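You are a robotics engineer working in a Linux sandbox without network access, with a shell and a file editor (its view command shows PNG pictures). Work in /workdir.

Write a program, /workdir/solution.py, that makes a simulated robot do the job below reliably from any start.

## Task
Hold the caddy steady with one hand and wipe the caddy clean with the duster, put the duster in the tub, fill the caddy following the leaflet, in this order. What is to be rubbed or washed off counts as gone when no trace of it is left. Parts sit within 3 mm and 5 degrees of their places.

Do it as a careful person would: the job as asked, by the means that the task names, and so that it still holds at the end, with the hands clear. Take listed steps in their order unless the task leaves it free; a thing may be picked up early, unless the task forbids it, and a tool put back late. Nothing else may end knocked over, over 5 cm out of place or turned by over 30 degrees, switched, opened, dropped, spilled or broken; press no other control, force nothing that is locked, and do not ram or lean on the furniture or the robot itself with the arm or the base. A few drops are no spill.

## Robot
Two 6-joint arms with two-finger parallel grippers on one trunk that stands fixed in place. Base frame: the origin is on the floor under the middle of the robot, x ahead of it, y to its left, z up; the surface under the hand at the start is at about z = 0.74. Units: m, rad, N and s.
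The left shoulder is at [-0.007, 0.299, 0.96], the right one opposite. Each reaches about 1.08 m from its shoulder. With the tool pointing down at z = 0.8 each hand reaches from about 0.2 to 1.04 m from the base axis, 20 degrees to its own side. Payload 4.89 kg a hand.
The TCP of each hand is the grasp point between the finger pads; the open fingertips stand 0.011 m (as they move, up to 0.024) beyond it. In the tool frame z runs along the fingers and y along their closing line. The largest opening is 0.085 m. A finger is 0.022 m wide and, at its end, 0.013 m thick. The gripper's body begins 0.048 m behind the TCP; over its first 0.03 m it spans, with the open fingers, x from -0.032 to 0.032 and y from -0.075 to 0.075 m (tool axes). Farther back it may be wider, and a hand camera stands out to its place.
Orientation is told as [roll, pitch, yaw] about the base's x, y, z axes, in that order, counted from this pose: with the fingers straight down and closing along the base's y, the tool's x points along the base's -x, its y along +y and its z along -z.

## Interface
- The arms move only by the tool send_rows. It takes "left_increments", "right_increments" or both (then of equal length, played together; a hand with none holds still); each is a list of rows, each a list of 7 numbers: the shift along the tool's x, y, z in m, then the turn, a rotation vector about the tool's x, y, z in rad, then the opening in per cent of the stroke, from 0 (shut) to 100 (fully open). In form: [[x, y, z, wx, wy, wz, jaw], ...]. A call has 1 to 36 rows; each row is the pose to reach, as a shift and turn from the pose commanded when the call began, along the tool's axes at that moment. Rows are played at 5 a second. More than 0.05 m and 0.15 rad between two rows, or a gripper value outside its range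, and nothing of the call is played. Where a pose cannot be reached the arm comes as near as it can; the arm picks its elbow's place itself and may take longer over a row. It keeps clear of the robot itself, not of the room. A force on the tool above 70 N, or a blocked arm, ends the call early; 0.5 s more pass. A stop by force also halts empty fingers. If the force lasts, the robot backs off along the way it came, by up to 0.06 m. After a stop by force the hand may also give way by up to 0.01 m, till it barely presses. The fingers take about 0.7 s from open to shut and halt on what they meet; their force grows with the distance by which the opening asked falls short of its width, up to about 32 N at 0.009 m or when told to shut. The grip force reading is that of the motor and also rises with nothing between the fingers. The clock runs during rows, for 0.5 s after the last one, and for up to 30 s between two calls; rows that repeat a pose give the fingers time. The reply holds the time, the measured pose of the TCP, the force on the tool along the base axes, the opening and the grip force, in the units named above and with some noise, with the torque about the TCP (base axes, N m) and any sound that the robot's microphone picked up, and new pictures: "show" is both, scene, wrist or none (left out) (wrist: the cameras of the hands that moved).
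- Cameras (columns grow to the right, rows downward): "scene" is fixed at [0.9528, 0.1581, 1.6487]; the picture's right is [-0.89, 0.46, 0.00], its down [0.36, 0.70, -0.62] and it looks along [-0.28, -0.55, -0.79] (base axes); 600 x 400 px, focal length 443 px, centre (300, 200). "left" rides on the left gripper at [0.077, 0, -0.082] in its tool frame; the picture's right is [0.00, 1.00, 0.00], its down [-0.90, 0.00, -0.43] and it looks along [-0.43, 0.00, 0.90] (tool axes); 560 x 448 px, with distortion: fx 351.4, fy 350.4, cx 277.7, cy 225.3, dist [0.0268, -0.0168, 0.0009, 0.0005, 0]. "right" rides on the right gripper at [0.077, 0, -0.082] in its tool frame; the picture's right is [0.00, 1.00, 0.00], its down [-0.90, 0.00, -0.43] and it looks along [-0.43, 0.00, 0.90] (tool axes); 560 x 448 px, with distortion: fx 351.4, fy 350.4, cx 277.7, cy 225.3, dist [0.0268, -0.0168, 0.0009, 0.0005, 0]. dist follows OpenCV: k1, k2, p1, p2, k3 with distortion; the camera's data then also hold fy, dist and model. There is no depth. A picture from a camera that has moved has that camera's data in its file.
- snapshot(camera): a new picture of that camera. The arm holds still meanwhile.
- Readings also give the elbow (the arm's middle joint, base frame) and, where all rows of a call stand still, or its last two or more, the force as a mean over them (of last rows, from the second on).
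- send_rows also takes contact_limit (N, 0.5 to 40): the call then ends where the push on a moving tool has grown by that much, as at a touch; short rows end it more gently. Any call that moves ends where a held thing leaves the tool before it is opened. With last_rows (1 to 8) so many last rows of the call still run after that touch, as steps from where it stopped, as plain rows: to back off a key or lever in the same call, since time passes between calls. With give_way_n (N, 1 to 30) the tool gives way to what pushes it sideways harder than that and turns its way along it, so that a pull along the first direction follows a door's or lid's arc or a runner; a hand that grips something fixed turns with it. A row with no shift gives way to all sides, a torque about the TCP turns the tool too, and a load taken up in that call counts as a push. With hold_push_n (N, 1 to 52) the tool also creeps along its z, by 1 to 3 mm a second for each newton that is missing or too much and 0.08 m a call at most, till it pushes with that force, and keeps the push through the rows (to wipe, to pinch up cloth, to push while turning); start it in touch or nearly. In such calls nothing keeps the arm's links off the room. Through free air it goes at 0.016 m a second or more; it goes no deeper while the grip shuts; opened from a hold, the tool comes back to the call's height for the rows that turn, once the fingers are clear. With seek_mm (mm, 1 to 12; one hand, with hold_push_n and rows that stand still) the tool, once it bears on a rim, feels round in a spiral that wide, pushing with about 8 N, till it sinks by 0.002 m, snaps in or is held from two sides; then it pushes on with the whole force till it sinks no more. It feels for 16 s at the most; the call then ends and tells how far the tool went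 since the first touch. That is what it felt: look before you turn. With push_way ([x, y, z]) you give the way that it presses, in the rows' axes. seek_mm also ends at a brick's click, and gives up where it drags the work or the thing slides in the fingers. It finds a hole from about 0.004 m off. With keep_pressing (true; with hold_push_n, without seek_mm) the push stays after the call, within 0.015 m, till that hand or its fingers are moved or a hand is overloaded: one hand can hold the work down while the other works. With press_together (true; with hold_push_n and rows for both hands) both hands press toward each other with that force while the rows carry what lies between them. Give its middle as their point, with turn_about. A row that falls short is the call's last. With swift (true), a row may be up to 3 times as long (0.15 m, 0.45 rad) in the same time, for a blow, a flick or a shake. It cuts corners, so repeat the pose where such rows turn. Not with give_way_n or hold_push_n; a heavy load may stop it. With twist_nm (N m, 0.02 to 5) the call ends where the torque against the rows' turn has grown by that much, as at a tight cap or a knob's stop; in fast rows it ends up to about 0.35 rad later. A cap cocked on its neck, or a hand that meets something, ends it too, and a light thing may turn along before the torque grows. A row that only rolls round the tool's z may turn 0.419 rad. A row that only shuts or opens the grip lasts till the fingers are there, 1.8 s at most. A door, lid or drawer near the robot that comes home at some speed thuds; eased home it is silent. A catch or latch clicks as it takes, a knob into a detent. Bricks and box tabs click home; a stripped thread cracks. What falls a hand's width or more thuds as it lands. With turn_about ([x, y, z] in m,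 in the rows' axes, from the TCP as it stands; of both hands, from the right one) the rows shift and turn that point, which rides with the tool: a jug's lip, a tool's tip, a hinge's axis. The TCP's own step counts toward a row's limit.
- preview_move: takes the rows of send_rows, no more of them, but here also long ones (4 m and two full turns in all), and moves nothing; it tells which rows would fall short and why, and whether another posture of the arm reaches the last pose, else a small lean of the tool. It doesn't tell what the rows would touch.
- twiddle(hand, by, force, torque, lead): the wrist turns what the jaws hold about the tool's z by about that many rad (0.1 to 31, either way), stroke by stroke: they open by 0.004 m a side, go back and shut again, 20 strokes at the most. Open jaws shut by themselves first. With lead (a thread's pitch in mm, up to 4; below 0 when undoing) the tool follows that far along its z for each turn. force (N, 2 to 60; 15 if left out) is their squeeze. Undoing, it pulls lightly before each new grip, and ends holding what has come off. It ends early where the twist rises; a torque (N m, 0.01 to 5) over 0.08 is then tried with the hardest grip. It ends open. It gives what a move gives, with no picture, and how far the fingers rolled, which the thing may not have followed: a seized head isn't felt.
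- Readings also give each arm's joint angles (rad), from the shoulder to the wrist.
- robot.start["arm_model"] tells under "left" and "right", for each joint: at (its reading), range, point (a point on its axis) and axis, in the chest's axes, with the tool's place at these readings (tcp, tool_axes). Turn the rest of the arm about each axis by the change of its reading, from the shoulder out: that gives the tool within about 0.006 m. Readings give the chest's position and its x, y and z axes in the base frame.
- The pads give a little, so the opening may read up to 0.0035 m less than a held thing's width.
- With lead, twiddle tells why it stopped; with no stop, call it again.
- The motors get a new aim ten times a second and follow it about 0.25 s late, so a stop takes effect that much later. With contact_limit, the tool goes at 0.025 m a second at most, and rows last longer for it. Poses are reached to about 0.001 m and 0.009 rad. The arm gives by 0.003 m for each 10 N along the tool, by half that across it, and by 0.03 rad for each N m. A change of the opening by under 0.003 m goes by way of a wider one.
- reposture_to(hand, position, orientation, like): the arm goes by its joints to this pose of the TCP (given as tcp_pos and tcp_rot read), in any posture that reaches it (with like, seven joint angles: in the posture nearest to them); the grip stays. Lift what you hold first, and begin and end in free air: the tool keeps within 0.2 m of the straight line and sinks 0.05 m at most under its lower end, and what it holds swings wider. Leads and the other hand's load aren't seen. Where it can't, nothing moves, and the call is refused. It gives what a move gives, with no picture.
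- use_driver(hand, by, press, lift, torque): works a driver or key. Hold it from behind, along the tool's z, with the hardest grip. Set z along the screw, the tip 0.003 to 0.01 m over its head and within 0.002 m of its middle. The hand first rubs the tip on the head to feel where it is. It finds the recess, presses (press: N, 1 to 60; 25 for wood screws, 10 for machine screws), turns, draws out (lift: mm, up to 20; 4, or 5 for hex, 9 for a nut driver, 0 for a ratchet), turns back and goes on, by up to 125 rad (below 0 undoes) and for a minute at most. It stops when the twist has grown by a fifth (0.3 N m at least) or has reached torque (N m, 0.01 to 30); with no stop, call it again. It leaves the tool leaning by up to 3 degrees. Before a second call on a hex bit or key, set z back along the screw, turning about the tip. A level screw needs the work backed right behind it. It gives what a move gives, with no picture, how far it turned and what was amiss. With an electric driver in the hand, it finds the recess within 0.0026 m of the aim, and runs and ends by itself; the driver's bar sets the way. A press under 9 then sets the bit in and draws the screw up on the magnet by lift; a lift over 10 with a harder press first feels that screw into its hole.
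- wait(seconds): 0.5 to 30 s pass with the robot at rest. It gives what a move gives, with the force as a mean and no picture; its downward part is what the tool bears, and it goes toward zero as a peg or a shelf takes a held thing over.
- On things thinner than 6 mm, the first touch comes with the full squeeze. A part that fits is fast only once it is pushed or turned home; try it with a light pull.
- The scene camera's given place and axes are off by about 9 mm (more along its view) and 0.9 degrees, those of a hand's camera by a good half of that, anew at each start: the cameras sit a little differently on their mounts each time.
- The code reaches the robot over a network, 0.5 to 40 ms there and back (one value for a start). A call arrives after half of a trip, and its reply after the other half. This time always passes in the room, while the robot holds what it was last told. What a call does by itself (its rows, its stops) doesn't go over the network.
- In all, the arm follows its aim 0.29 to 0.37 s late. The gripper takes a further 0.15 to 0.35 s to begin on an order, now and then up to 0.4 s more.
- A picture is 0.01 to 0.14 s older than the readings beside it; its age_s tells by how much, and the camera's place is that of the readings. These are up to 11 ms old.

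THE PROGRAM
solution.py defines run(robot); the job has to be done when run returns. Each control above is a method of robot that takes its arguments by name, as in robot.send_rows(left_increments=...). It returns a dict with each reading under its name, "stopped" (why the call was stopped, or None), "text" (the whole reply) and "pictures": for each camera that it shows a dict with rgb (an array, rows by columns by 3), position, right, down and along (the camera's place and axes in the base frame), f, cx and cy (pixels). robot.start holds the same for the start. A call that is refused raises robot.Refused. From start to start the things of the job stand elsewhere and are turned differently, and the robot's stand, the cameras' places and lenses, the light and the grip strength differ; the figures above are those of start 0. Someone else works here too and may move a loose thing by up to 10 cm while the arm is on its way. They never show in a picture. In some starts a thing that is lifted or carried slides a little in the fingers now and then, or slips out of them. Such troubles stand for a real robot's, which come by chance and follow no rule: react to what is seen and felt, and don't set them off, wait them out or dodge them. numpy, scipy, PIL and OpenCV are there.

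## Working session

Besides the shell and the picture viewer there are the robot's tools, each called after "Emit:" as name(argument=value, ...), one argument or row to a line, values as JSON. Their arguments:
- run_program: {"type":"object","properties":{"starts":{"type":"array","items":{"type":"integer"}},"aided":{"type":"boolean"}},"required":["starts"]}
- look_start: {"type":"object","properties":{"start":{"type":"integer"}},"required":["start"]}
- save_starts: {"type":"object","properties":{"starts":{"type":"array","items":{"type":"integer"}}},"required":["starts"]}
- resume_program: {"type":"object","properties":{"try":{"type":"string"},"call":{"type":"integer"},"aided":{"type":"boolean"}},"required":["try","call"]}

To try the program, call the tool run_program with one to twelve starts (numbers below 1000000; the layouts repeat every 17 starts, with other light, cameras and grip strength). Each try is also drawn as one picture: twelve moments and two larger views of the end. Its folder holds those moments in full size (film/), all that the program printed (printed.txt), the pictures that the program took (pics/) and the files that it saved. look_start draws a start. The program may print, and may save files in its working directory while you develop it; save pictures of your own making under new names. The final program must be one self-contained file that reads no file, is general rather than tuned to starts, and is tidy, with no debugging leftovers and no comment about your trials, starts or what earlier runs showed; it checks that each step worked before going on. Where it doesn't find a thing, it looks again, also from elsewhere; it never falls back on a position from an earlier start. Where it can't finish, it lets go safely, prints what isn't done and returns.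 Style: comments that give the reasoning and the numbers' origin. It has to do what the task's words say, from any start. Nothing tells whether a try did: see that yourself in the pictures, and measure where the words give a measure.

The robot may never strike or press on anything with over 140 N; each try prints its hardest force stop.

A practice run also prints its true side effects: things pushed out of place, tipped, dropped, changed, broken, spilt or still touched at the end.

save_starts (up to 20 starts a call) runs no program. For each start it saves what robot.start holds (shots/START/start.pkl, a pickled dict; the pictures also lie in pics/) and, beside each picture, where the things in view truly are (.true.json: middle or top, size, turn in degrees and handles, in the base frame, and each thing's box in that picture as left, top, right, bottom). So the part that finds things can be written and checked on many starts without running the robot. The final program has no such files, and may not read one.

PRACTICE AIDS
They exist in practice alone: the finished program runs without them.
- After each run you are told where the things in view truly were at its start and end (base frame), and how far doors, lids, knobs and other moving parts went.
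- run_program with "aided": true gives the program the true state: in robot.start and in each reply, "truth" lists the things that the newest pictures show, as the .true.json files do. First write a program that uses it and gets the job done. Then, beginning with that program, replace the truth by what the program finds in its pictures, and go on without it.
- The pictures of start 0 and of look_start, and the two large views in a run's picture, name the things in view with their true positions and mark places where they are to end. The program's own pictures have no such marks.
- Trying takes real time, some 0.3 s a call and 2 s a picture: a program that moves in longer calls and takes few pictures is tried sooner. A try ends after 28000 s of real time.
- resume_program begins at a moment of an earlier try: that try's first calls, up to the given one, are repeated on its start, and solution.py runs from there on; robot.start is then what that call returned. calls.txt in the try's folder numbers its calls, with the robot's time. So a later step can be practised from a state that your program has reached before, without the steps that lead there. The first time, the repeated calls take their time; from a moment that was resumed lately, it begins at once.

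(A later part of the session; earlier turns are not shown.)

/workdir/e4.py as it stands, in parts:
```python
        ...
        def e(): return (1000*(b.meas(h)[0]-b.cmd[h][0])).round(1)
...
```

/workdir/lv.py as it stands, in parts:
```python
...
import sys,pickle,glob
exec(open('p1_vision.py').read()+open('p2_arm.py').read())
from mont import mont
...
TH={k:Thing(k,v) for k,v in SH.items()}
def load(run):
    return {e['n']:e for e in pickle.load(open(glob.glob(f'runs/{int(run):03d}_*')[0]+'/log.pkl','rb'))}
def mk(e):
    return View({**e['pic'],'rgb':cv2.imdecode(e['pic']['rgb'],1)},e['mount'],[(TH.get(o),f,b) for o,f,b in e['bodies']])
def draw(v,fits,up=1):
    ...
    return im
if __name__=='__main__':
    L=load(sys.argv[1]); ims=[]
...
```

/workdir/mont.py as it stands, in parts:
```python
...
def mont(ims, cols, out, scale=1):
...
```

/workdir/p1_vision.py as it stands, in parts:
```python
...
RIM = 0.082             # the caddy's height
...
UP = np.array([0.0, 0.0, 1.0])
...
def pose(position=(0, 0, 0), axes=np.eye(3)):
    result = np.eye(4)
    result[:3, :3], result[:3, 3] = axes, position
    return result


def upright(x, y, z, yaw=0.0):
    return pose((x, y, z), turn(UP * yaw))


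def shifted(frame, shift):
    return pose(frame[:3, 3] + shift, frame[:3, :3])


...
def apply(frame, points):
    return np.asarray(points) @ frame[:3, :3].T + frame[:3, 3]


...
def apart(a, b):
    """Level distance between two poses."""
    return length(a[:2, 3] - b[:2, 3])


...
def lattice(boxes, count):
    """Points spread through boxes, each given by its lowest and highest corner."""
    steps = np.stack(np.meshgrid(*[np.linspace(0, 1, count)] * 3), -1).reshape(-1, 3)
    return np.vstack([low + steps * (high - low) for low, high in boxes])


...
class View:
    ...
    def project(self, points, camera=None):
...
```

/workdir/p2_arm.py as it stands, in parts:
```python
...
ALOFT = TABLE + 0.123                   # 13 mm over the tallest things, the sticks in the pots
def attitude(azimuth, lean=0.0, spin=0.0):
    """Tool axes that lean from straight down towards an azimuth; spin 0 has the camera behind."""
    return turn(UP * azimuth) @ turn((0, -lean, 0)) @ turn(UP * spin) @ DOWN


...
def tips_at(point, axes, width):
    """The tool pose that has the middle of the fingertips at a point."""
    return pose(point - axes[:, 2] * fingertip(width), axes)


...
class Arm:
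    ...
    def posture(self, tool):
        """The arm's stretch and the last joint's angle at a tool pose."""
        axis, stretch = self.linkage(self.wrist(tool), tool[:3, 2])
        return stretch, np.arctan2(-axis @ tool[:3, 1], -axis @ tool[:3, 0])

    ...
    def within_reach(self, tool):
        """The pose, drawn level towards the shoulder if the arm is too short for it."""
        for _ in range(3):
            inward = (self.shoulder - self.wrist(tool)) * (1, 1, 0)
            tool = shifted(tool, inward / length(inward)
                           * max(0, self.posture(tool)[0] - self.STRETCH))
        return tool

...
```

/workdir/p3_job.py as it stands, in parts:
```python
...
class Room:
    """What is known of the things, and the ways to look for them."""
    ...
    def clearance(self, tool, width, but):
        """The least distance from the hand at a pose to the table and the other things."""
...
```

```bash
cd /workdir && cat runs/009_start0/printed.txt | cut -c1-220; python3 - <<'E'
import json
for t in json.load(open('shots/4/pics/000_scene.true.json')) if isinstance(json.load(open('shots/4/pics/000_scene.true.json')),list) else json.load(open('shots/4/pics/000_scene.true.json')).items(): print(t)
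E
```

```text
[   0.0    0s c0] survey
[   0.0    3s c1]   sight v1 caddy (711.1 -329.7 734.7 | 0.1 0.1 -40.4) 1.00 (666.6 -287.6 737.8 | 0.6 -0.4 -40.5) 0.61
[   0.0    5s c1]   sight v1 tub (962.2 -305.5 761.5 | -1.1 -0.5 -43.6) 0.70 (980.7 -287.4 738.2 | -0.0 -0.1 -43.5) 0.47
[   0.0    6s c1]   sight v1 tissue pack (533.1 -560.7 743.8 | 0.2 0.1 -44.3) 0.96 (555.8 -536.5 746.8 | 0.1 0.1 -44.3) 0.60
[   0.0    8s c1]   sight v1 lid (466.0 -501.5 747.7 | 1.0 -0.1 -44.9) 0.86 (472.4 -493.2 755.0 | -0.0 -0.1 -44.9) 0.81
[   0.0    8s c1]   sight v1 purple pot
[   0.0    8s c1]   sight v1 orange pot (469.1 -489.3 742.5 | -0.1 -0.3 -47.0) 0.31
[   0.0    9s c1]   sight v1 green pot
[   0.0    9s c1] locate caddy
[   0.0    9s c1] confirm caddy 
[  15.4   24s c4]   fit v2 recognise caddy (713.3 -334.6 733.0 | -2.2 0.1 -40.3) d (4.9 -2.3 -7.0 | -2.2 0.1 0.1) sup 0.45 sh 0.99 col 1.00 w 0.45 sp 0.63
[  15.4   25s c4]   sight v2 caddy (708.5 -341.4 747.4 | -0.3 -0.1 -40.6) 0.88 (708.5 -341.4 747.4 | -0.4 -0.1 -40.6) 0.88
[  15.4   25s c4] calibrate right
[  19.0   31s c6]   sight v3 caddy (705.3 -341.7 746.8 | -0.5 -0.2 -40.8) 0.89 (709.6 -340.2 744.4 | -1.2 -1.0 -41.3) 0.68 (719.5 -338.8 736.1 | 1.4 1.1 -38.8) 0.51
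[  24.7   39s c8]   sight v4 caddy (711.0 -339.7 747.3 | 0.1 -0.5 -40.7) 0.89 (711.0 -339.7 747.3 | 0.1 -0.6 -40.7) 0.89 (705.3 -336.6 739.8 | 0.5 1.4 -41.0) 0.59
[  33.1   50s c11]   sight v5 caddy (705.4 -337.6 747.5 | -0.3 0.9 -40.7) 0.90 (704.6 -342.0 744.2 | 1.3 -0.0 -40.2) 0.59 (704.2 -344.6 742.2 | 2.1 -0.5 -39.8) 0.55
[  38.6   58s c13]   sight v6 caddy (709.6 -341.2 747.3 | -0.5 -0.0 -40.6) 0.91 (709.6 -341.2 747.3 | -0.5 0.0 -40.6) 0.91 (727.0 -320.6 746.8 | -0.6 0.1 -40.6) 0.54
[  38.6   58s c13]   fit v6 calibrate caddy (707.8 -338.8 740.0 | 0.0 0.0 -40.5) d (-2.2 1.5 0.0 | 0.0 0.0 0.1) sup 0.86 sh 0.94 col 1.00 w 0.86 sp 0.04 (-0.5 -4.4 7.2 | -0.4 0.6 0.0)
[  38.6   58s c13] survey_parts
[  38.6   58s c13] calibrate right
[  43.2   64s c15]   sight v7 green pot (540.0 -714.8 739.1 | 0.0 0.0 -52.8) 0.80
[  43.2   64s c15]   fit v7 recognise orange pot (473.2 -489.9 745.0 | 0.0 0.0 -48.1) d (3.3 2.6 0.0 | 0.0 0.0 -1.1) sup 0.11 sh 0.83 col 0.59 w 0.11 sp 0.35
[  43.2   64s c15]   fit v7 recognise orange pot (473.9 -489.7 741.5 | 0.0 0.0 -47.1) d (3.6 3.2 -3.5 | 0.0 0.0 -0.1) sup 0.12 sh 0.82 col 0.62 w 0.12 sp 2.09
[  43.2   65s c15]   sight v7 orange pot (665.6 -588.1 745.0 | 0.0 0.0 -50.6) 0.81
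[  43.2   65s c15]   sight v7 purple pot
[  43.2   65s c15] locate purple pot 
[  46.5   70s c17]   sight v8 purple pot (602.3 -649.0 745.0 | 0.0 0.0 -47.1) 0.63
[  46.5   70s c17] confirm purple pot 
[  49.4   74s c19]   fit v9 recognise purple pot (600.9 -649.4 745.0 | 0.0 0.0 -48.4) d (-0.7 -1.3 0.0 | 0.0 0.0 -1.3) sup 0.84 sh 1.00 col 1.00 w 0.84 sp 0.18
[  49.4   74s c19]   fit v7 recognise lid (464.3 -505.6 752.5 | 0.0 0.0 -44.7) d (1.7 -4.1 0.0 | 0.0 0.0 0.2) sup 0.55 sh 0.75 col 0.84 w 0.55 sp 0.24
[  49.4   75s c19]   fit v7 recognise lid (464.2 -505.7 752.7 | 0.0 0.0 -44.7) d (1.7 -4.2 0.2 | 0.0 0.0 0.1) sup 0.53 sh 0.76 col 0.84 w 0.53 sp 0.99
[  49.4   75s c19]   sight v7 lid (459.8 -510.2 752.5 | 0.0 0.0 -44.7) 0.87
[  49.4   75s c19]   fit v7 recognise tissue pack (529.0 -569.6 745.0 | 0.0 0.0 -44.7) d (3.2 -9.3 0.0 | 0.0 0.0 -0.4) sup 0.31 sh 1.00 col 0.84 w 0.31 sp 0.45
[  49.4   75s c19]   fit v7 recognise tissue pack (526.2 -569.7 749.4 | 0.0 0.0 -44.8) d (1.4 -11.3 4.4 | 0.0 0.0 -0.4) sup 0.37 sh 1.00 col 0.81 w 0.37 sp 0.94
[  49.4   76s c19]   sight v7 tissue pack (524.3 -574.4 745.0 | 0.0 0.0 -44.8) 0.85
[  49.4   76s c19]   sight v7 divider (396.9 -536.9 745.0 | 0.0 0.0 -44.5) 0.62
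[  49.4   77s c19]   sight v7 divider
[  49.4   77s c19] locate divider 
[  54.6   84s c21]   sight v10 divider (685.8 -673.5 745.0 | 0.0 0.0 -47.7) 0.88 (680.3 -643.4 745.0 | 0.0 0.0 -116.1) 0.31
[  54.6   84s c21] confirm divider 
[  58.2   89s c23]   fit v11 recognise divider (685.0 -674.9 745.0 | 0.0 0.0 -46.5) d (0.5 -1.5 0.0 | 0.0 0.0 1.1) sup 0.64 sh 1.00 col 0.96 w 0.64 sp 0.17
[  58.2   89s c23]   fit v11 recognise divider (685.4 -675.3 741.9 | 0.0 0.0 -45.6) d (1.1 -1.5 -3.1 | 0.0 0.0 2.1) sup 0.84 sh 1.00 col 1.00 w 0.84 sp 1.64
[  58.2   89s c23] take divider
[  58.2   89s c23]   plan right grip (0.0 0.0 79.6 | 0.0 0.0 0.0) flip (0.0 0.0 0.0 | 0.0 0.0 0.0)
[  58.2   89s c23] calibrate right
[  61.4   94s c25]   fit v12 recognise divider (685.0 -675.3 741.9 | 0.0 0.0 -46.2) d (-0.3 -0.3 0.0 | 0.0 0.0 -0.6) sup 0.93 sh 1.00 col 1.00 w 0.93 sp 0.10
[  64.9   98s c27]   feel False err [ 0.3  1.  -0.2] F [0.4, 1.6, 1.0]
[  66.2   99s c28]   settle [ 0.2  1.  -0.2] [-0.2 -0.5 -0.1]
[  68.1  102s c29]   grip 0 0.0563 31.7
[  69.4  104s c30] insert right 
[  76.1  116s c33]   fit v13 sight divider (660.4 -347.9 864.0 | 0.0 0.3 49.7) d (-0.4 0.1 1.5 | 0.0 0.1 -0.0) sup 1.00 sh 0.79 col 0.83 w 1.00 sp 0.29
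[  76.1  116s c33]   fit v13 recognise caddy (707.9 -338.5 740.0 | 0.0 0.0 -40.6) d (-0.1 0.3 0.0 | 0.0 0.0 -0.1) sup 0.82 sh 0.65 col 1.00 w 0.82 sp 0.09
[  79.1  120s c35]   feel False err [ 0.1  0.4 -1.2] F [-0.2, -0.4, -0.4]
[  80.4  124s c37]   fit v14 sight divider (660.2 -346.6 832.6 | -0.1 -0.0 49.2) d (-0.4 0.0 -0.2 | 0.0 0.1 0.1) sup 1.00 sh 0.79 col 0.86 w 1.00 sp 0.29
[  80.4  124s c37]   fit v14 recognise caddy (707.8 -338.7 740.0 | 0.0 0.0 -40.6) d (0.1 -0.2 0.0 | 0.0 0.0 -0.0) sup 0.83 sh 0.69 col 1.00 w 0.83 sp 0.06
[  88.2  136s c43]   settle [ 0.7 -0.3 -0.3] [-0.8  0.4 -0.1] [-0.2  0.2 -0.2] [ 0.7 -0.3 -0.3] [-1.1 -0.8  0.6] [ 1.1  0.6 -0.5]
[  90.1  138s c44]   feel False err [0.2 0.3 0.3] F [-1.1, -0.4, -0.5]
[  93.4  144s c45]   feel False err [-0.4 -0.2  0.4] F [0.2, -0.4, -1.1]
[  93.4  144s c45]   settle [-0.4 -0.2 -0. ]
[  94.5  145s c46]   grip 0.064 0.0643 0.0
[  99.0  152s c49]   fit v15 recognise caddy (706.7 -339.6 740.0 | 0.0 0.0 -40.5) d (-0.2 -1.4 0.0 | 0.0 0.0 0.1) sup 0.88 sh 0.76 col 1.00 w 0.88 sp 0.06
[  99.0  152s c49]   fit v15 misplacement divider (659.5 -347.6 743.2 | 0.0 -0.2 49.5) d (0.2 0.0 -0.3 | 0.0 -0.2 0.0) sup 1.00 sh 0.39 col 1.00 w 1.00 sp 4.00
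   check divider [-0.   0.2 -0.3] [ 0.  -0.2  0. ] 1.0 0.39
[  99.0  152s c49] take divider
[  99.0  152s c49]   plan right grip (0.0 0.0 79.6 | 0.0 0.0 0.0) flip (0.0 0.0 0.0 | 0.0 0.0 0.0)
[  99.0  152s c49] calibrate right
[ 103.4  157s c51]   fit v16 recognise divider (397.9 -538.7 745.0 | 0.0 0.0 -45.9) d (2.0 -0.5 0.0 | 0.0 0.0 -1.4) sup 0.00 sh 0.62 col 1.00 w 0.00 sp 0.60
[ 103.4  157s c51]   fit v16 recognise divider (395.0 -537.2 749.7 | 0.0 0.0 -47.5) d (-1.1 -1.5 4.7 | 0.0 0.0 -2.9) sup 0.00 sh 0.70 col 1.00 w 0.00 sp 1.13
[ 103.4  158s c51]   sight v16 divider
setback: the divider is not where it was
[ 103.4  158s c51] locate divider
[ 103.4  158s c51] confirm divider 
[ 106.8  163s c53]   fit v17 recognise divider (395.5 -537.2 745.0 | 0.0 0.0 -44.2) d (-0.8 -1.1 0.0 | 0.0 0.0 0.3) sup 0.00 sh 0.60 col 1.00 w 0.00 sp 0.77
[ 106.8  163s c53]   fit v17 recognise divider (396.7 -536.9 742.4 | 0.0 0.0 -44.2) d (-0.1 -0.1 -2.6 | 0.0 0.0 0.3) sup 0.24 sh 0.62 col 1.00 w 0.24 sp 3.74
[ 106.8  163s c53]   sight v17 divider
[ 109.2  168s c55]   sight v18 divider (391.9 -554.2 745.0 | 0.0 0.0 -109.5) 0.52 (504.8 -445.6 745.0 | 0.0 0.0 -133.3) 0.36
[ 109.2  168s c55] confirm divider 
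[ 111.6  171s c57]   fit v19 recognise divider (393.4 -555.3 745.0 | 0.0 0.0 -108.3) d (0.6 1.7 0.0 | 0.0 0.0 1.3) sup 0.00 sh 0.76 col 0.98 w 0.00 sp 0.70
[ 111.6  171s c57]   fit v19 recognise divider (391.3 -554.6 746.9 | 0.0 0.0 -105.1) d (0.6 -0.4 1.9 | 0.0 0.0 4.4) sup 0.16 sh 0.77 col 0.95 w 0.16 sp 4.55
[ 111.6  171s c57]   sight v19 divider
[ 111.6  171s c57] confirm divider 
[ 114.7  176s c59]   fit v20 recognise divider (504.1 -443.0 745.0 | 0.0 0.0 -141.3) d (-1.5 -2.4 0.0 | 0.0 0.0 -8.0) sup 0.00 sh 0.76 col 0.85 w 0.00 sp 1.12
[ 114.7  176s c59]   fit v20 recognise divider (503.5 -443.7 749.5 | 0.0 0.0 -142.0) d (-0.6 -2.3 4.5 | 0.0 0.0 -8.7) sup 0.18 sh 0.78 col 0.85 w 0.18 sp 2.93
[ 114.7  176s c59]   sight v20 divider
[ 119.3  182s c61]   sight v21 divider (391.3 -584.7 752.7 | 0.0 0.0 -109.1) 0.36
[ 119.3  182s c61] confirm divider 
[ 123.7  188s c63]   fit v22 recognise divider (388.0 -585.3 745.0 | 0.0 0.0 -110.2) d (1.7 -2.9 0.0 | 0.0 0.0 -1.1) sup 0.00 sh 0.71 col 0.71 w 0.00 sp 3.40
[ 123.7  188s c63]   fit v22 recognise divider (389.0 -585.6 745.0 | 0.0 0.0 -109.4) d (1.6 -1.8 -0.0 | 0.0 0.0 -0.3) sup 0.00 sh 0.71 col 0.69 w 0.00 sp 4.99
[ 123.7  189s c63]   sight v22 divider
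[ 128.3  195s c65]   sight v23 divider (435.0 -548.2 745.0 | 0.0 0.0 -44.4) 0.54
[ 128.3  195s c65] confirm divider 
[ 132.7  199s c67]   fit v24 recognise divider (445.6 -543.0 745.0 | 0.0 0.0 -44.5) d (4.0 11.1 0.0 | 0.0 0.0 -0.1) sup 0.49 sh 0.60 col 1.00 w 0.49 sp 0.35
[ 132.7  200s c67]   fit v24 recognise divider (437.8 -550.2 746.7 | 0.0 0.0 -44.8) d (3.4 0.5 1.7 | 0.0 0.0 -0.4) sup 0.24 sh 0.62 col 1.00 w 0.24 sp 4.36
[ 132.7  200s c67]   sight v24 divider
[ 136.1  204s c69]   sight v25 divider (633.2 -713.0 747.3 | 0.1 0.1 -44.4) 0.84 (895.9 -615.0 746.3 | 0.0 -0.0 -7.9) 0.35
[ 136.1  204s c69] confirm divider 
[ 140.2  209s c71]   fit v26 recognise divider (637.7 -718.6 745.0 | 0.0 0.0 -38.6) d (7.1 -0.8 0.0 | 0.0 0.0 5.8) sup 0.15 sh 1.00 col 0.50 w 0.13 sp 0.65
[ 140.2  209s c71]   fit v26 recognise divider (637.8 -718.0 743.7 | 0.0 0.0 -40.0) d (6.8 -0.3 -1.3 | 0.0 0.0 4.4) sup 0.17 sh 1.00 col 0.60 w 0.17 sp 4.75
[ 140.2  210s c71]   sight v26 divider (623.2 -735.0 741.1 | 0.0 0.0 -45.8) 0.85
[ 140.2  210s c71] take divider
[ 140.2  210s c71]   plan right grip (0.0 0.0 79.6 | 0.0 0.0 0.0) flip (0.0 0.0 0.0 | 0.0 0.0 0.0)
[ 140.2  210s c71] calibrate right
[ 143.8  214s c73]   fit v27 recognise divider (623.4 -735.3 741.1 | 0.0 0.0 -46.3) d (0.4 -0.0 0.0 | 0.0 0.0 -0.5) sup 0.83 sh 1.00 col 1.00 w 0.83 sp 0.13
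[ 147.2  218s c75]   feel False err [ 0.2 -0.  -0.5] F [0.0, 0.0, -1.5]
[ 147.2  218s c75]   settle [ 0.2  0.  -0.5]
[ 149.2  221s c76]   grip 0 0.0561 31.1
[ 150.4  223s c77] insert right 
[ 155.5  230s c79]   fit v28 sight divider (707.3 -293.2 864.8 | 0.1 0.2 49.5) d (-1.6 -0.3 2.2 | -0.0 0.2 0.3) sup 1.00 sh 0.78 col 0.93 w 1.00 sp 0.29
[ 155.5  231s c79]   fit v28 recognise caddy (707.1 -339.9 740.0 | 0.0 0.0 -40.5) d (0.5 -0.0 0.0 | 0.0 0.0 0.1) sup 0.79 sh 0.42 col 1.00 w 0.79 sp 10.00
[ 158.5  234s c81]   feel False err [1.  0.7 0.4] F [-0.3, 0.1, -0.3]
[ 159.8  237s c83]   fit v29 sight divider (707.2 -292.4 832.5 | 0.1 0.2 49.5) d (-0.1 0.1 0.3 | 0.0 0.0 -0.0) sup 1.00 sh 0.78 col 0.91 w 1.00 sp 0.30
[ 159.8  237s c83]   fit v29 recognise caddy (706.8 -339.8 740.0 | 0.0 0.0 -40.5) d (-0.3 -0.1 0.0 | 0.0 0.0 -0.0) sup 0.77 sh 0.38 col 1.00 w 0.77 sp 10.00
[ 161.2  239s c84]   settle [ 0.2 -0.1  0.4]
[ 163.3  242s c85]   feel False err [0.1 0.4 0.5] F [1.4, 0.2, 1.6]
[ 166.4  246s c86]   feel False err [-0.3  0.1 -0.2] F [-0.7, 0.7, -0.2]
[ 166.4  246s c86]   settle [-0.3  0.1  0. ]
[ 168.1  248s c87]   grip 0.064 0.0644 0.0
[ 172.7  254s c90]   fit v30 recognise caddy (706.6 -340.4 740.0 | 0.0 0.0 -40.3) d (0.2 -0.6 0.0 | 0.0 0.0 0.2) sup 0.77 sh 0.80 col 1.00 w 0.77 sp 0.08
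[ 172.7  254s c90]   fit v30 misplacement divider (707.0 -292.5 743.0 | 0.0 -0.3 49.6) d (-0.2 0.0 -0.5 | 0.0 -0.3 -0.1) sup 0.97 sh 0.40 col 1.00 w 0.97 sp 4.00
   check divider [-0.  -0.2 -0.5] [ 0.  -0.3 -0.1] 0.97 0.4
[ 172.7  254s c90] take tissue pack
[ 172.7  254s c90]   plan right grip (0.0 0.0 71.0 | 0.0 0.0 90.0) flip (0.0 0.0 0.0 | 0.0 0.0 0.0)
[ 172.7  254s c90] calibrate right
[ 177.2  259s c92]   fit v31 recognise tissue pack (524.2 -574.7 745.0 | 0.0 0.0 -44.7) d (0.1 -0.4 0.0 | 0.0 0.0 0.1) sup 0.93 sh 0.94 col 0.92 w 0.93 sp 0.15
[ 180.7  262s c94]   feel False err [ 1.1 -0.5 -0.7] F [0.2, -0.8, 0.5]
[ 182.0  263s c95]   settle [ 1.  -0.5 -0.7] [-0.2  0.3  1. ]
[ 184.1  265s c96]   grip 0 0.051 31.3
[ 185.4  266s c97] insert right 
[ 189.3  272s c99]   fit v32 sight tissue pack (732.3 -359.6 863.5 | 1.3 -0.2 -40.0) d (-0.2 1.4 0.6 | 1.3 -0.0 0.2) sup 0.69 sh 0.60 col 0.62 w 0.69 sp 0.34
[ 189.3  272s c99]   fit v32 recognise caddy (706.4 -340.2 740.0 | 0.0 0.0 -40.1) d (-0.3 -0.0 0.0 | 0.0 0.0 0.1) sup 1.00 sh 0.19 col 1.00 w 0.76 sp 10.00
[ 192.3  275s c101]   feel False err [ 0.   0.1 -0.3] F [0.4, 0.7, -1.0]
[ 193.6  277s c103]   fit v33 sight tissue pack (731.5 -360.2 831.4 | 0.5 -0.4 -39.9) d (0.1 0.2 -0.5 | 0.2 -0.0 0.1) sup 0.60 sh 0.60 col 0.62 w 0.60 sp 0.33
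[ 193.6  277s c103]   fit v33 recognise caddy (706.4 -340.3 740.0 | 0.0 0.0 -40.1) d (0.1 -0.0 0.0 | 0.0 0.0 0.0) sup 0.94 sh 0.16 col 1.00 w 0.61 sp 10.00
[ 197.6  282s c106]   settle [0.1 0.6 0.2] [-0.7 -0.9  0. ] [ 0.1 -0.  -0.7]
[ 199.4  284s c107]   feel False err [ 0.2 -0.2  0.9] F [-0.5, 0.1, -0.7]
[ 202.3  288s c108]   feel False err [-0.4  0.3 -0.3] F [-0.2, 0.4, -0.6]
[ 204.9  291s c110]   settle [-0.4  0.3 -0. ] [-0.7  0.4 -0.4] [-0.1  0.1  0.3]
[ 206.1  292s c111]   grip 0.057999999999999996 0.0579 0.0
[ 210.9  298s c114]   fit v34 recognise caddy (706.1 -340.6 740.0 | 0.0 0.0 -40.2) d (-0.0 -0.4 0.0 | 0.0 0.0 -0.1) sup 0.97 sh 0.77 col 1.00 w 0.97 sp 0.06
[ 210.9  298s c114]   fit v34 misplacement tissue pack (731.8 -362.0 743.3 | 0.1 -0.2 -40.0) d (1.7 0.2 -0.2 | 0.1 -0.2 0.2) sup 0.89 sh 0.99 col 0.89 w 0.89 sp 0.60
   check tissue pack [ 1.7  0.2 -0.2] [ 0.1 -0.2  0.2] 0.89 0.99
[ 210.9  298s c114] take lid
[ 210.9  298s c114]   plan right grip (0.0 0.0 26.4 | 0.0 0.0 90.0) flip (0.0 0.0 0.0 | 0.0 0.0 0.0)
[ 210.9  298s c114] calibrate right
[ 215.5  303s c116]   fit v35 recognise lid (460.0 -510.4 752.5 | 0.0 0.0 -44.6) d (0.3 0.0 -0.0 | 0.0 0.0 0.1) sup 0.81 sh 0.90 col 1.00 w 0.81 sp 0.18
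[ 219.0  306s c118]   feel False err [0.5 0.3 0. ] F [-0.4, -0.3, -0.8]
[ 221.5  308s c120]   settle [0.5 0.4 0. ] [0.5 0.4 0. ] [ 0.1 -0.2 -0.3]
[ 223.4  310s c121]   grip 0 0.0599 31.2
[ 224.7  312s c122] insert right 
[ 228.8  318s c124]   fit v36 sight lid (730.7 -361.6 861.8 | 0.4 0.1 -40.2) d (-0.0 -0.5 -0.5 | 0.0 0.0 0.0) sup 0.93 sh 0.57 col 0.98 w 0.93 sp 0.15
[ 228.8  318s c124]   fit v36 recognise caddy (706.0 -340.6 740.0 | 0.0 0.0 -40.1) d (-0.1 -0.1 0.0 | 0.0 0.0 0.1) sup 0.96 sh 0.17 col 1.00 w 0.64 sp 0.34
[ 231.8  321s c126]   feel False err [-0.1  0.3 -0.3] F [-0.2, 0.4, -0.8]
[ 233.1  324s c128]   fit v37 sight lid (730.3 -360.9 832.2 | -0.1 -0.1 -40.2) d (0.1 -0.1 0.2 | 0.0 -0.0 0.1) sup 0.99 sh 0.57 col 0.99 w 0.99 sp 0.15
[ 233.1  324s c128]   fit v37 recognise caddy (705.9 -340.5 740.0 | 0.0 0.0 -40.6) d (-0.1 -0.0 0.0 | 0.0 0.0 -0.5) sup 0.76 sh 0.07 col 1.00 w 0.20 sp 10.00
[ 233.1  325s c128]   sight v37 caddy
setback: the caddy is not where it was
Traceback (most recent call last):
  File "solution.py", line 1087, in run
    try: _run(_Robot(robot))
         ~~~~^^^^^^^^^^^^^^^
  File "solution.py", line 1011, in run
    filling.fill(part)
    ~~~~~~~~~~~~^^^^^^
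  File "solution.py", line 994, in fill
    self.insert(*self.take(part))
    ~~~~~~~~~~~^^^^^^^^^^^^^^^^^^
  File "solution.py", line 1063, in g
    r = f(self, *a, **k)
  File "solution.py", line 958, in insert
    self.sight(arm)
    ~~~~~~~~~~^^^^^
  File "solution.py", line 940, in sight
    raise Setback('the caddy is not where it was')
<run_path>.Setback: the caddy is not where it was
[ 233.1  325s c128] end
('time_s', 0.0)
('things', [{'name': 'caddy', 'centre': [0.758, 0.244, 0.781], 'size': [0.224, 0.125, 0.082], 'yaw': -84.0, 'tilt': 0, 'foot_top_z': [0.74, 0.822], 'box': [256, 193, 324, 297]}, {'name': 'duster', 'centre': [0.724, 0.524, 0.747], 'corners': [[0.825, 0.601, 0.745], [0.639, 0.602, 0.747], [0.638, 0.446, 0.753], [0.825, 0.452, 0.741]], 'top_z': 0.767, 'box': [213, 324, 333, 400]}, {'name': 'duster tub', 'top': [0.959, 0.438, 0.744], 'size': [0.214, 0.134], 'yaw': -90.0}, {'name': 'pocket divider', 'centre': [0.953, 0.008, 0.783], 'size': [0.057, 0.005, 0.076], 'yaw': -90.0, 'tilt': 0, 'foot_top_z': [0.745, 0.821], 'box': [233, 147, 244, 182]}, {'name': 'pocket divider', 'centre': [0.953, -0.078, 0.783], 'size': [0.057, 0.005, 0.076], 'yaw': -90.0, 'tilt': 0, 'foot_top_z': [0.745, 0.821], 'box': [243, 128, 252, 162]}, {'name': 'tissue pack', 'centre': [0.777, -0.035, 0.778], 'size': [0.196, 0.051, 0.066], 'yaw': -90.0, 'tilt': 0, 'foot_top_z': [0.745, 0.811], 'box': [291, 132, 323, 195]}, {'name': 'slotted lid', 'centre': [0.686, -0.035, 0.76], 'size': [0.224, 0.06, 0.015], 'yaw': -90.0, 'tilt': 0, 'foot_top_z': [0.753, 0.768], 'box': [324, 144, 358, 203]}, {'name': 'sugar pot', 'centre': [0.877, -0.123, 0.797], 'size': [0.051, 0.051, 0.105], 'yaw': -90.0, 'tilt': 0, 'foot_top_z': [0.745, 0.85], 'box': [268, 115, 288, 154]}, {'name': 'stirrer pot',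 'centre': [0.877, 0.053, 0.797], 'size': [0.051, 0.051, 0.105], 'yaw': -90.0, 'tilt': 0, 'foot_top_z': [0.745, 0.85], 'box': [250, 153, 273, 196]}, {'name': 'toothpick pot', 'centre': [0.877, -0.035, 0.797], 'size': [0.051, 0.051, 0.105], 'yaw': -90.0, 'tilt': 0, 'foot_top_z': [0.745, 0.85], 'box': [260, 133, 281, 174]}])
```

```bash
cd /workdir && cat mont.py && python3 - <<'E'
import re
s=open('lv.py').read()
s=s.replace("""def load(run):
    return {e['n']:e for e in pickle.load(open(glob.glob(f'runs/{int(run):03d}_*')[0]+'/log.pkl','rb'))}""","""def load(run):
    run,_,st=str(run).partition(':')
    return {e['n']:e for e in pickle.load(open(glob.glob(f'runs/{int(run):03d}_start{st or "*"}')[0]+'/log.pkl','rb'))}""")
s=s.replace("exec(open('p1_vision.py').read()+open('p2_arm.py').read())","exec(open('/workdir/p1_vision.py').read()+open('/workdir/p2_arm.py').read())")
s+='''
def crop(v,name,P,up=4,pad=12,marks=True):
    im=draw(v,[(name,P,(0,255,0))] if marks else [],up)
    px=v.project(apply(P,lattice(TH[name].shape.boxes,2)))
    a=np.maximum(px.min(0)-pad,0).astype(int)*up; b=(px.max(0)+pad).astype(int)*up
    return im[a[1]:b[1],a[0]:b[0]]
'''
# keep the helper above the main block
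a,b=s.split("if __name__=='__main__':"); b,c=b.split("\ndef crop")
open('lv.py','w').write(a+"def crop"+c+"if __name__=='__main__':"+b)
E
cat > t3.py <<'E'
from lv import *
L4=load('9:4'); L0=load('9:0')
ims=[]
for L,n,P in ((L4,14,upright(0.953,-0.078,0.745,0)),(L4,19,upright(0.953,0.008,0.745,0))):
    v=mk(L[n]); ims+= [crop(v,'divider',P,3 if n==14 else 5,marks=False),crop(v,'divider',P,3 if n==14 else 5)]
v=mk(L0[12]); P=[f for f in L0[12]['fits']][-1][3]; ims+=[crop(v,'divider',P,3,marks=False),crop(v,'divider',P,3)]
print([i.shape for i in ims])
H=max(i.shape[0] for i in ims); W=max(i.shape[1] for i in ims)
ims=[cv2.copyMakeBorder(i,0,H-i.shape[0],0,W-i.shape[1],0) for i in ims]
mont(ims,2,'my/a.png',1)
E
python3 t3.py
```

```text
import cv2, numpy as np, sys
def mont(ims, cols, out, scale=1):
    h=max(i.shape[0] for i in ims); w=max(i.shape[1] for i in ims)
    rows=(len(ims)+cols-1)//cols
    M=np.zeros((rows*h,cols*w,3),np.uint8)
    for k,i in enumerate(ims):
        if i.ndim==2: i=np.dstack([i]*3)
        M[(k//cols)*h:(k//cols)*h+i.shape[0],(k%cols)*w:(k%cols)*w+i.shape[1]]=i
    if scale!=1: M=cv2.resize(M,None,fx=scale,fy=scale,interpolation=cv2.INTER_CUBIC if scale>1 else cv2.INTER_AREA)
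    cv2.imwrite(out,M)
if __name__=='__main__':
    out=sys.argv[1]; cols=int(sys.argv[2]); sc=float(sys.argv[3])
    ims=[]
    for f in sys.argv[4:]:
        i=cv2.imread(f); cv2.putText(i,f[-28:],(3,12),0,0.4,(0,255,255),1); ims.append(i)
    mont(ims,cols,out,sc)
[(345, 447, 3), (345, 447, 3), (505, 490, 3), (505, 490, 3), (288, 471, 3), (288, 471, 3)]
```

View /workdir/my/a.png

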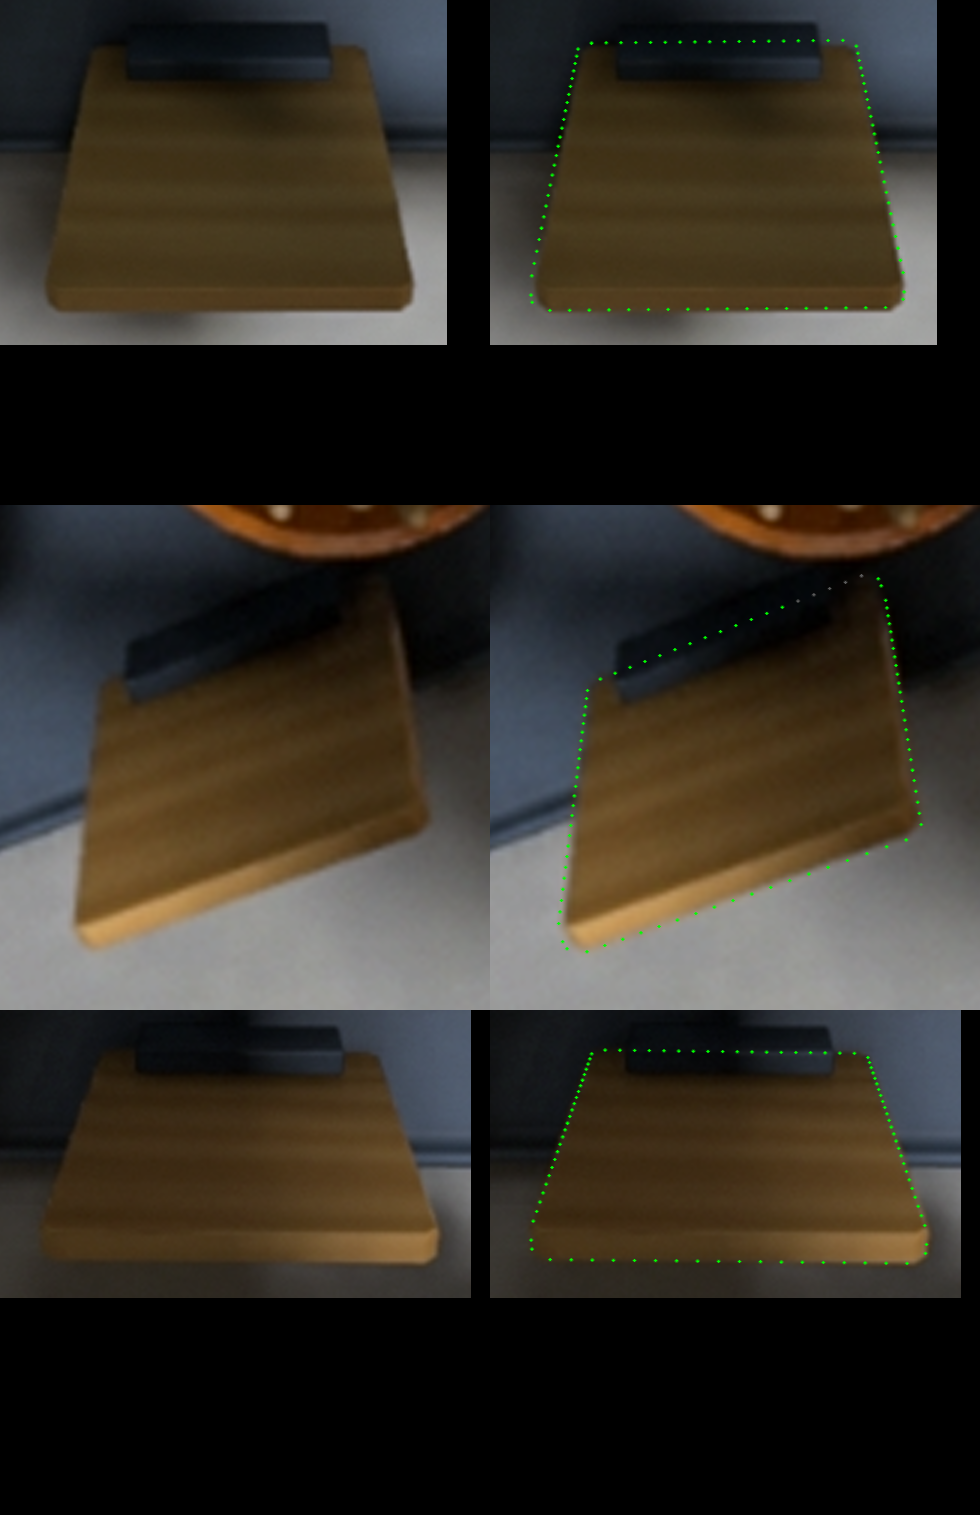

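```bash
cd /workdir && python3 lv.py 9:0 '[31,32,34,35,36,37]' 3 1
```

```text
(no output)
```

View /workdir/my/a.png

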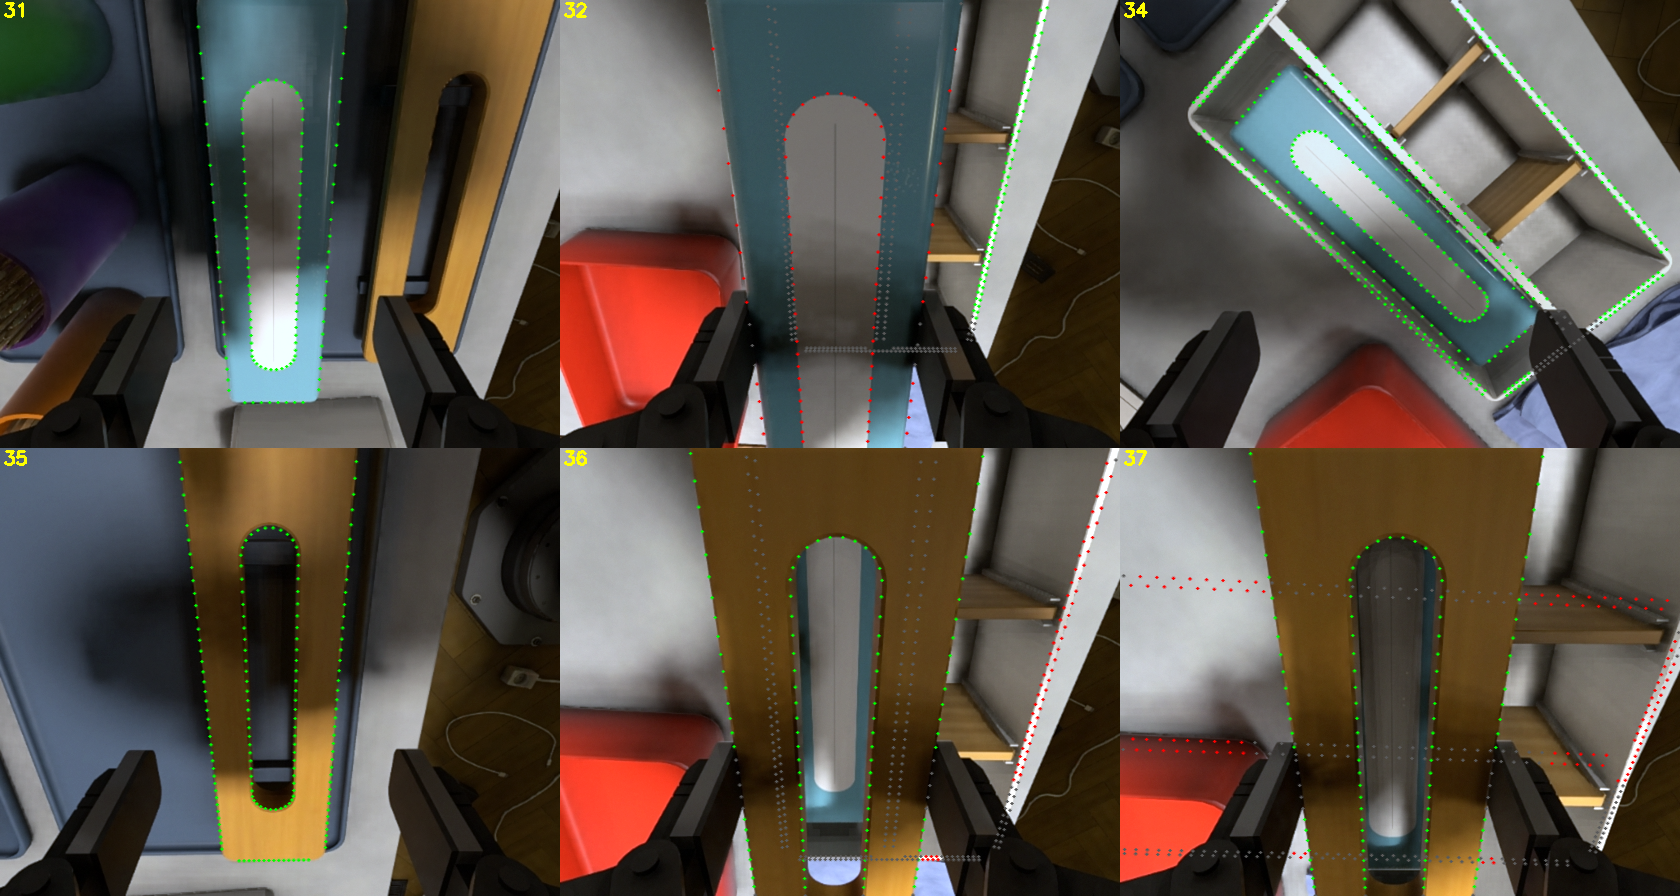

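```bash
cd /workdir && cat > t4.py <<'E'
import pickle
exec(open('p1_vision.py').read()+open('p2_arm.py').read()+open('p3_job.py').read())
class R: start=pickle.load(open('shots/4/start.pkl','rb'))
room=Room(R)
room.caddy.pose=upright(.757,.243,.74,0.12)
room.pack.pose=upright(.777,-.035,.745); room.lid.pose=upright(.686,-.035,.7525)
for p,y in zip(room.pots,(-.035,.053,-.123)): p.pose=upright(.877,y,.745)
room.dividers[0].pose=upright(.953,-.078,.745); room.dividers[1].pose=upright(.953,.008,.745)
part=room.dividers[1]
for arm in room.arms:
  for spin in (0,np.pi):
    for lean in np.radians(range(0,46,5)):
        grip = tips_at(UP * (part.shape.height - part.depth), attitude(0, lean, spin), part.width)
        start=part.pose@grip
        lifted = shifted(start, UP * (ALOFT - part.pose[2, 3]))
        ends=[shifted(room.caddy.pose @ part.goal @ upright(0, 0, 0, flip) @ grip,UP * (RIM + 0.01 - part.goal[2, 3])) for flip in (0,np.pi)]
        print(arm.name,round(spin),round(np.degrees(lean)),np.round(arm.posture(shifted(start,UP*.02)),3),[np.round(arm.posture(e),3) for e in ends],round(apart(arm.within_reach(lifted), lifted),3),round(min(room.clearance(start @ pose((0, 0, -back)), part.width + .014,part) for back in (0,.02,.04)),4))
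E
python3 t4.py
```

```text
left 0 0 [0.883 0.295] [array([0.597, 1.706]), array([ 0.597, -1.436])] 0.101 0.0091
left 0 5 [0.862 0.301] [array([0.604, 1.74 ]), array([ 0.589, -1.47 ])] 0.078 0.009
left 0 10 [0.841 0.305] [array([0.612, 1.775]), array([ 0.582, -1.504])] 0.055 0.009
left 0 15 [0.821 0.307] [array([0.62 , 1.812]), array([ 0.575, -1.538])] 0.034 0.009
left 0 20 [0.802 0.306] [array([0.628, 1.85 ]), array([ 0.568, -1.573])] 0.013 0.0066
left 0 25 [0.785 0.303] [array([0.636, 1.891]), array([ 0.562, -1.61 ])] 0.0 0.0015
left 0 30 [0.769 0.297] [array([0.645, 1.936]), array([ 0.557, -1.648])] 0.0 0.0
left 0 35 [0.756 0.289] [array([0.653, 1.984]), array([ 0.552, -1.69 ])] 0.0 0.0
left 0 40 [0.744 0.277] [array([0.662, 2.037]), array([ 0.548, -1.735])] 0.0 0.0
left 0 45 [0.735 0.262] [array([0.671, 2.096]), array([ 0.545, -1.785])] 0.0 0.0
left 3 0 [ 0.883 -2.846] [array([ 0.597, -1.436]), array([0.597, 1.706])] 0.101 0.0091
left 3 5 [ 0.862 -2.84 ] [array([ 0.604, -1.402]), array([0.589, 1.672])] 0.078 0.009
left 3 10 [ 0.841 -2.836] [array([ 0.612, -1.366]), array([0.582, 1.638])] 0.055 0.009
left 3 15 [ 0.821 -2.835] [array([ 0.62, -1.33]), array([0.575, 1.604])] 0.034 0.009
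left 3 20 [ 0.802 -2.835] [array([ 0.628, -1.291]), array([0.568, 1.568])] 0.013 0.0066
left 3 25 [ 0.785 -2.838] [array([ 0.636, -1.25 ]), array([0.562, 1.532])] 0.0 0.0015
left 3 30 [ 0.769 -2.844] [array([ 0.645, -1.206]), array([0.557, 1.493])] 0.0 0.0
left 3 35 [ 0.756 -2.853] [array([ 0.653, -1.158]), array([0.552, 1.452])] 0.0 0.0
left 3 40 [ 0.744 -2.865] [array([ 0.662, -1.105]), array([0.548, 1.407])] 0.0 0.0
left 3 45 [ 0.735 -2.88 ] [array([ 0.671, -1.046]), array([0.545, 1.357])] 0.0 0.0
right 0 0 [ 0.89  -0.311] [array([0.873, 1.02 ]), array([ 0.873, -2.121])] 0.108 0.0091
right 0 5 [ 0.869 -0.317] [array([0.858, 1.039]), array([ 0.889, -2.143])] 0.085 0.009
right 0 10 [ 0.848 -0.322] [array([0.843, 1.056]), array([ 0.904, -2.168])] 0.063 0.009
right 0 15 [ 0.828 -0.323] [array([0.828, 1.069]), array([ 0.919, -2.196])] 0.041 0.009
right 0 20 [ 0.81  -0.323] [array([0.814, 1.08 ]), array([ 0.935, -2.227])] 0.021 0.0066
right 0 25 [ 0.793 -0.319] [array([0.8  , 1.087]), array([ 0.95 , -2.262])] 0.002 0.0015
right 0 30 [ 0.777 -0.313] [array([0.788, 1.091]), array([ 0.965, -2.3  ])] 0.0 0.0
right 0 35 [ 0.764 -0.304] [array([0.775, 1.09 ]), array([ 0.98 , -2.343])] 0.0 0.0
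right 0 40 [ 0.752 -0.292] [array([0.765, 1.086]), array([ 0.995, -2.39 ])] 0.0 0.0
right 0 45 [ 0.743 -0.276] [array([0.755, 1.075]), array([ 1.01 , -2.442])] 0.0 0.0
right 3 0 [0.89 2.83] [array([ 0.873, -2.121]), array([0.873, 1.02 ])] 0.108 0.0091
right 3 5 [0.869 2.824] [array([ 0.858, -2.102]), array([0.889, 0.998])] 0.085 0.009
right 3 10 [0.848 2.82 ] [array([ 0.843, -2.086]), array([0.904, 0.974])] 0.063 0.009
right 3 15 [0.828 2.818] [array([ 0.828, -2.073]), array([0.919, 0.946])] 0.041 0.009
right 3 20 [0.81  2.819] [array([ 0.814, -2.062]), array([0.935, 0.915])] 0.021 0.0066
right 3 25 [0.793 2.822] [array([ 0.8  , -2.055]), array([0.95, 0.88])] 0.002 0.0015
right 3 30 [0.777 2.828] [array([ 0.788, -2.051]), array([0.965, 0.842])] 0.0 0.0
right 3 35 [0.764 2.838] [array([ 0.775, -2.051]), array([0.98 , 0.799])] 0.0 0.0
right 3 40 [0.752 2.85 ] [array([ 0.765, -2.056]), array([0.995, 0.752])] 0.0 0.0
right 3 45 [0.743 2.865] [array([ 0.755, -2.067]), array([1.01, 0.7 ])] 0.0 0.0
```

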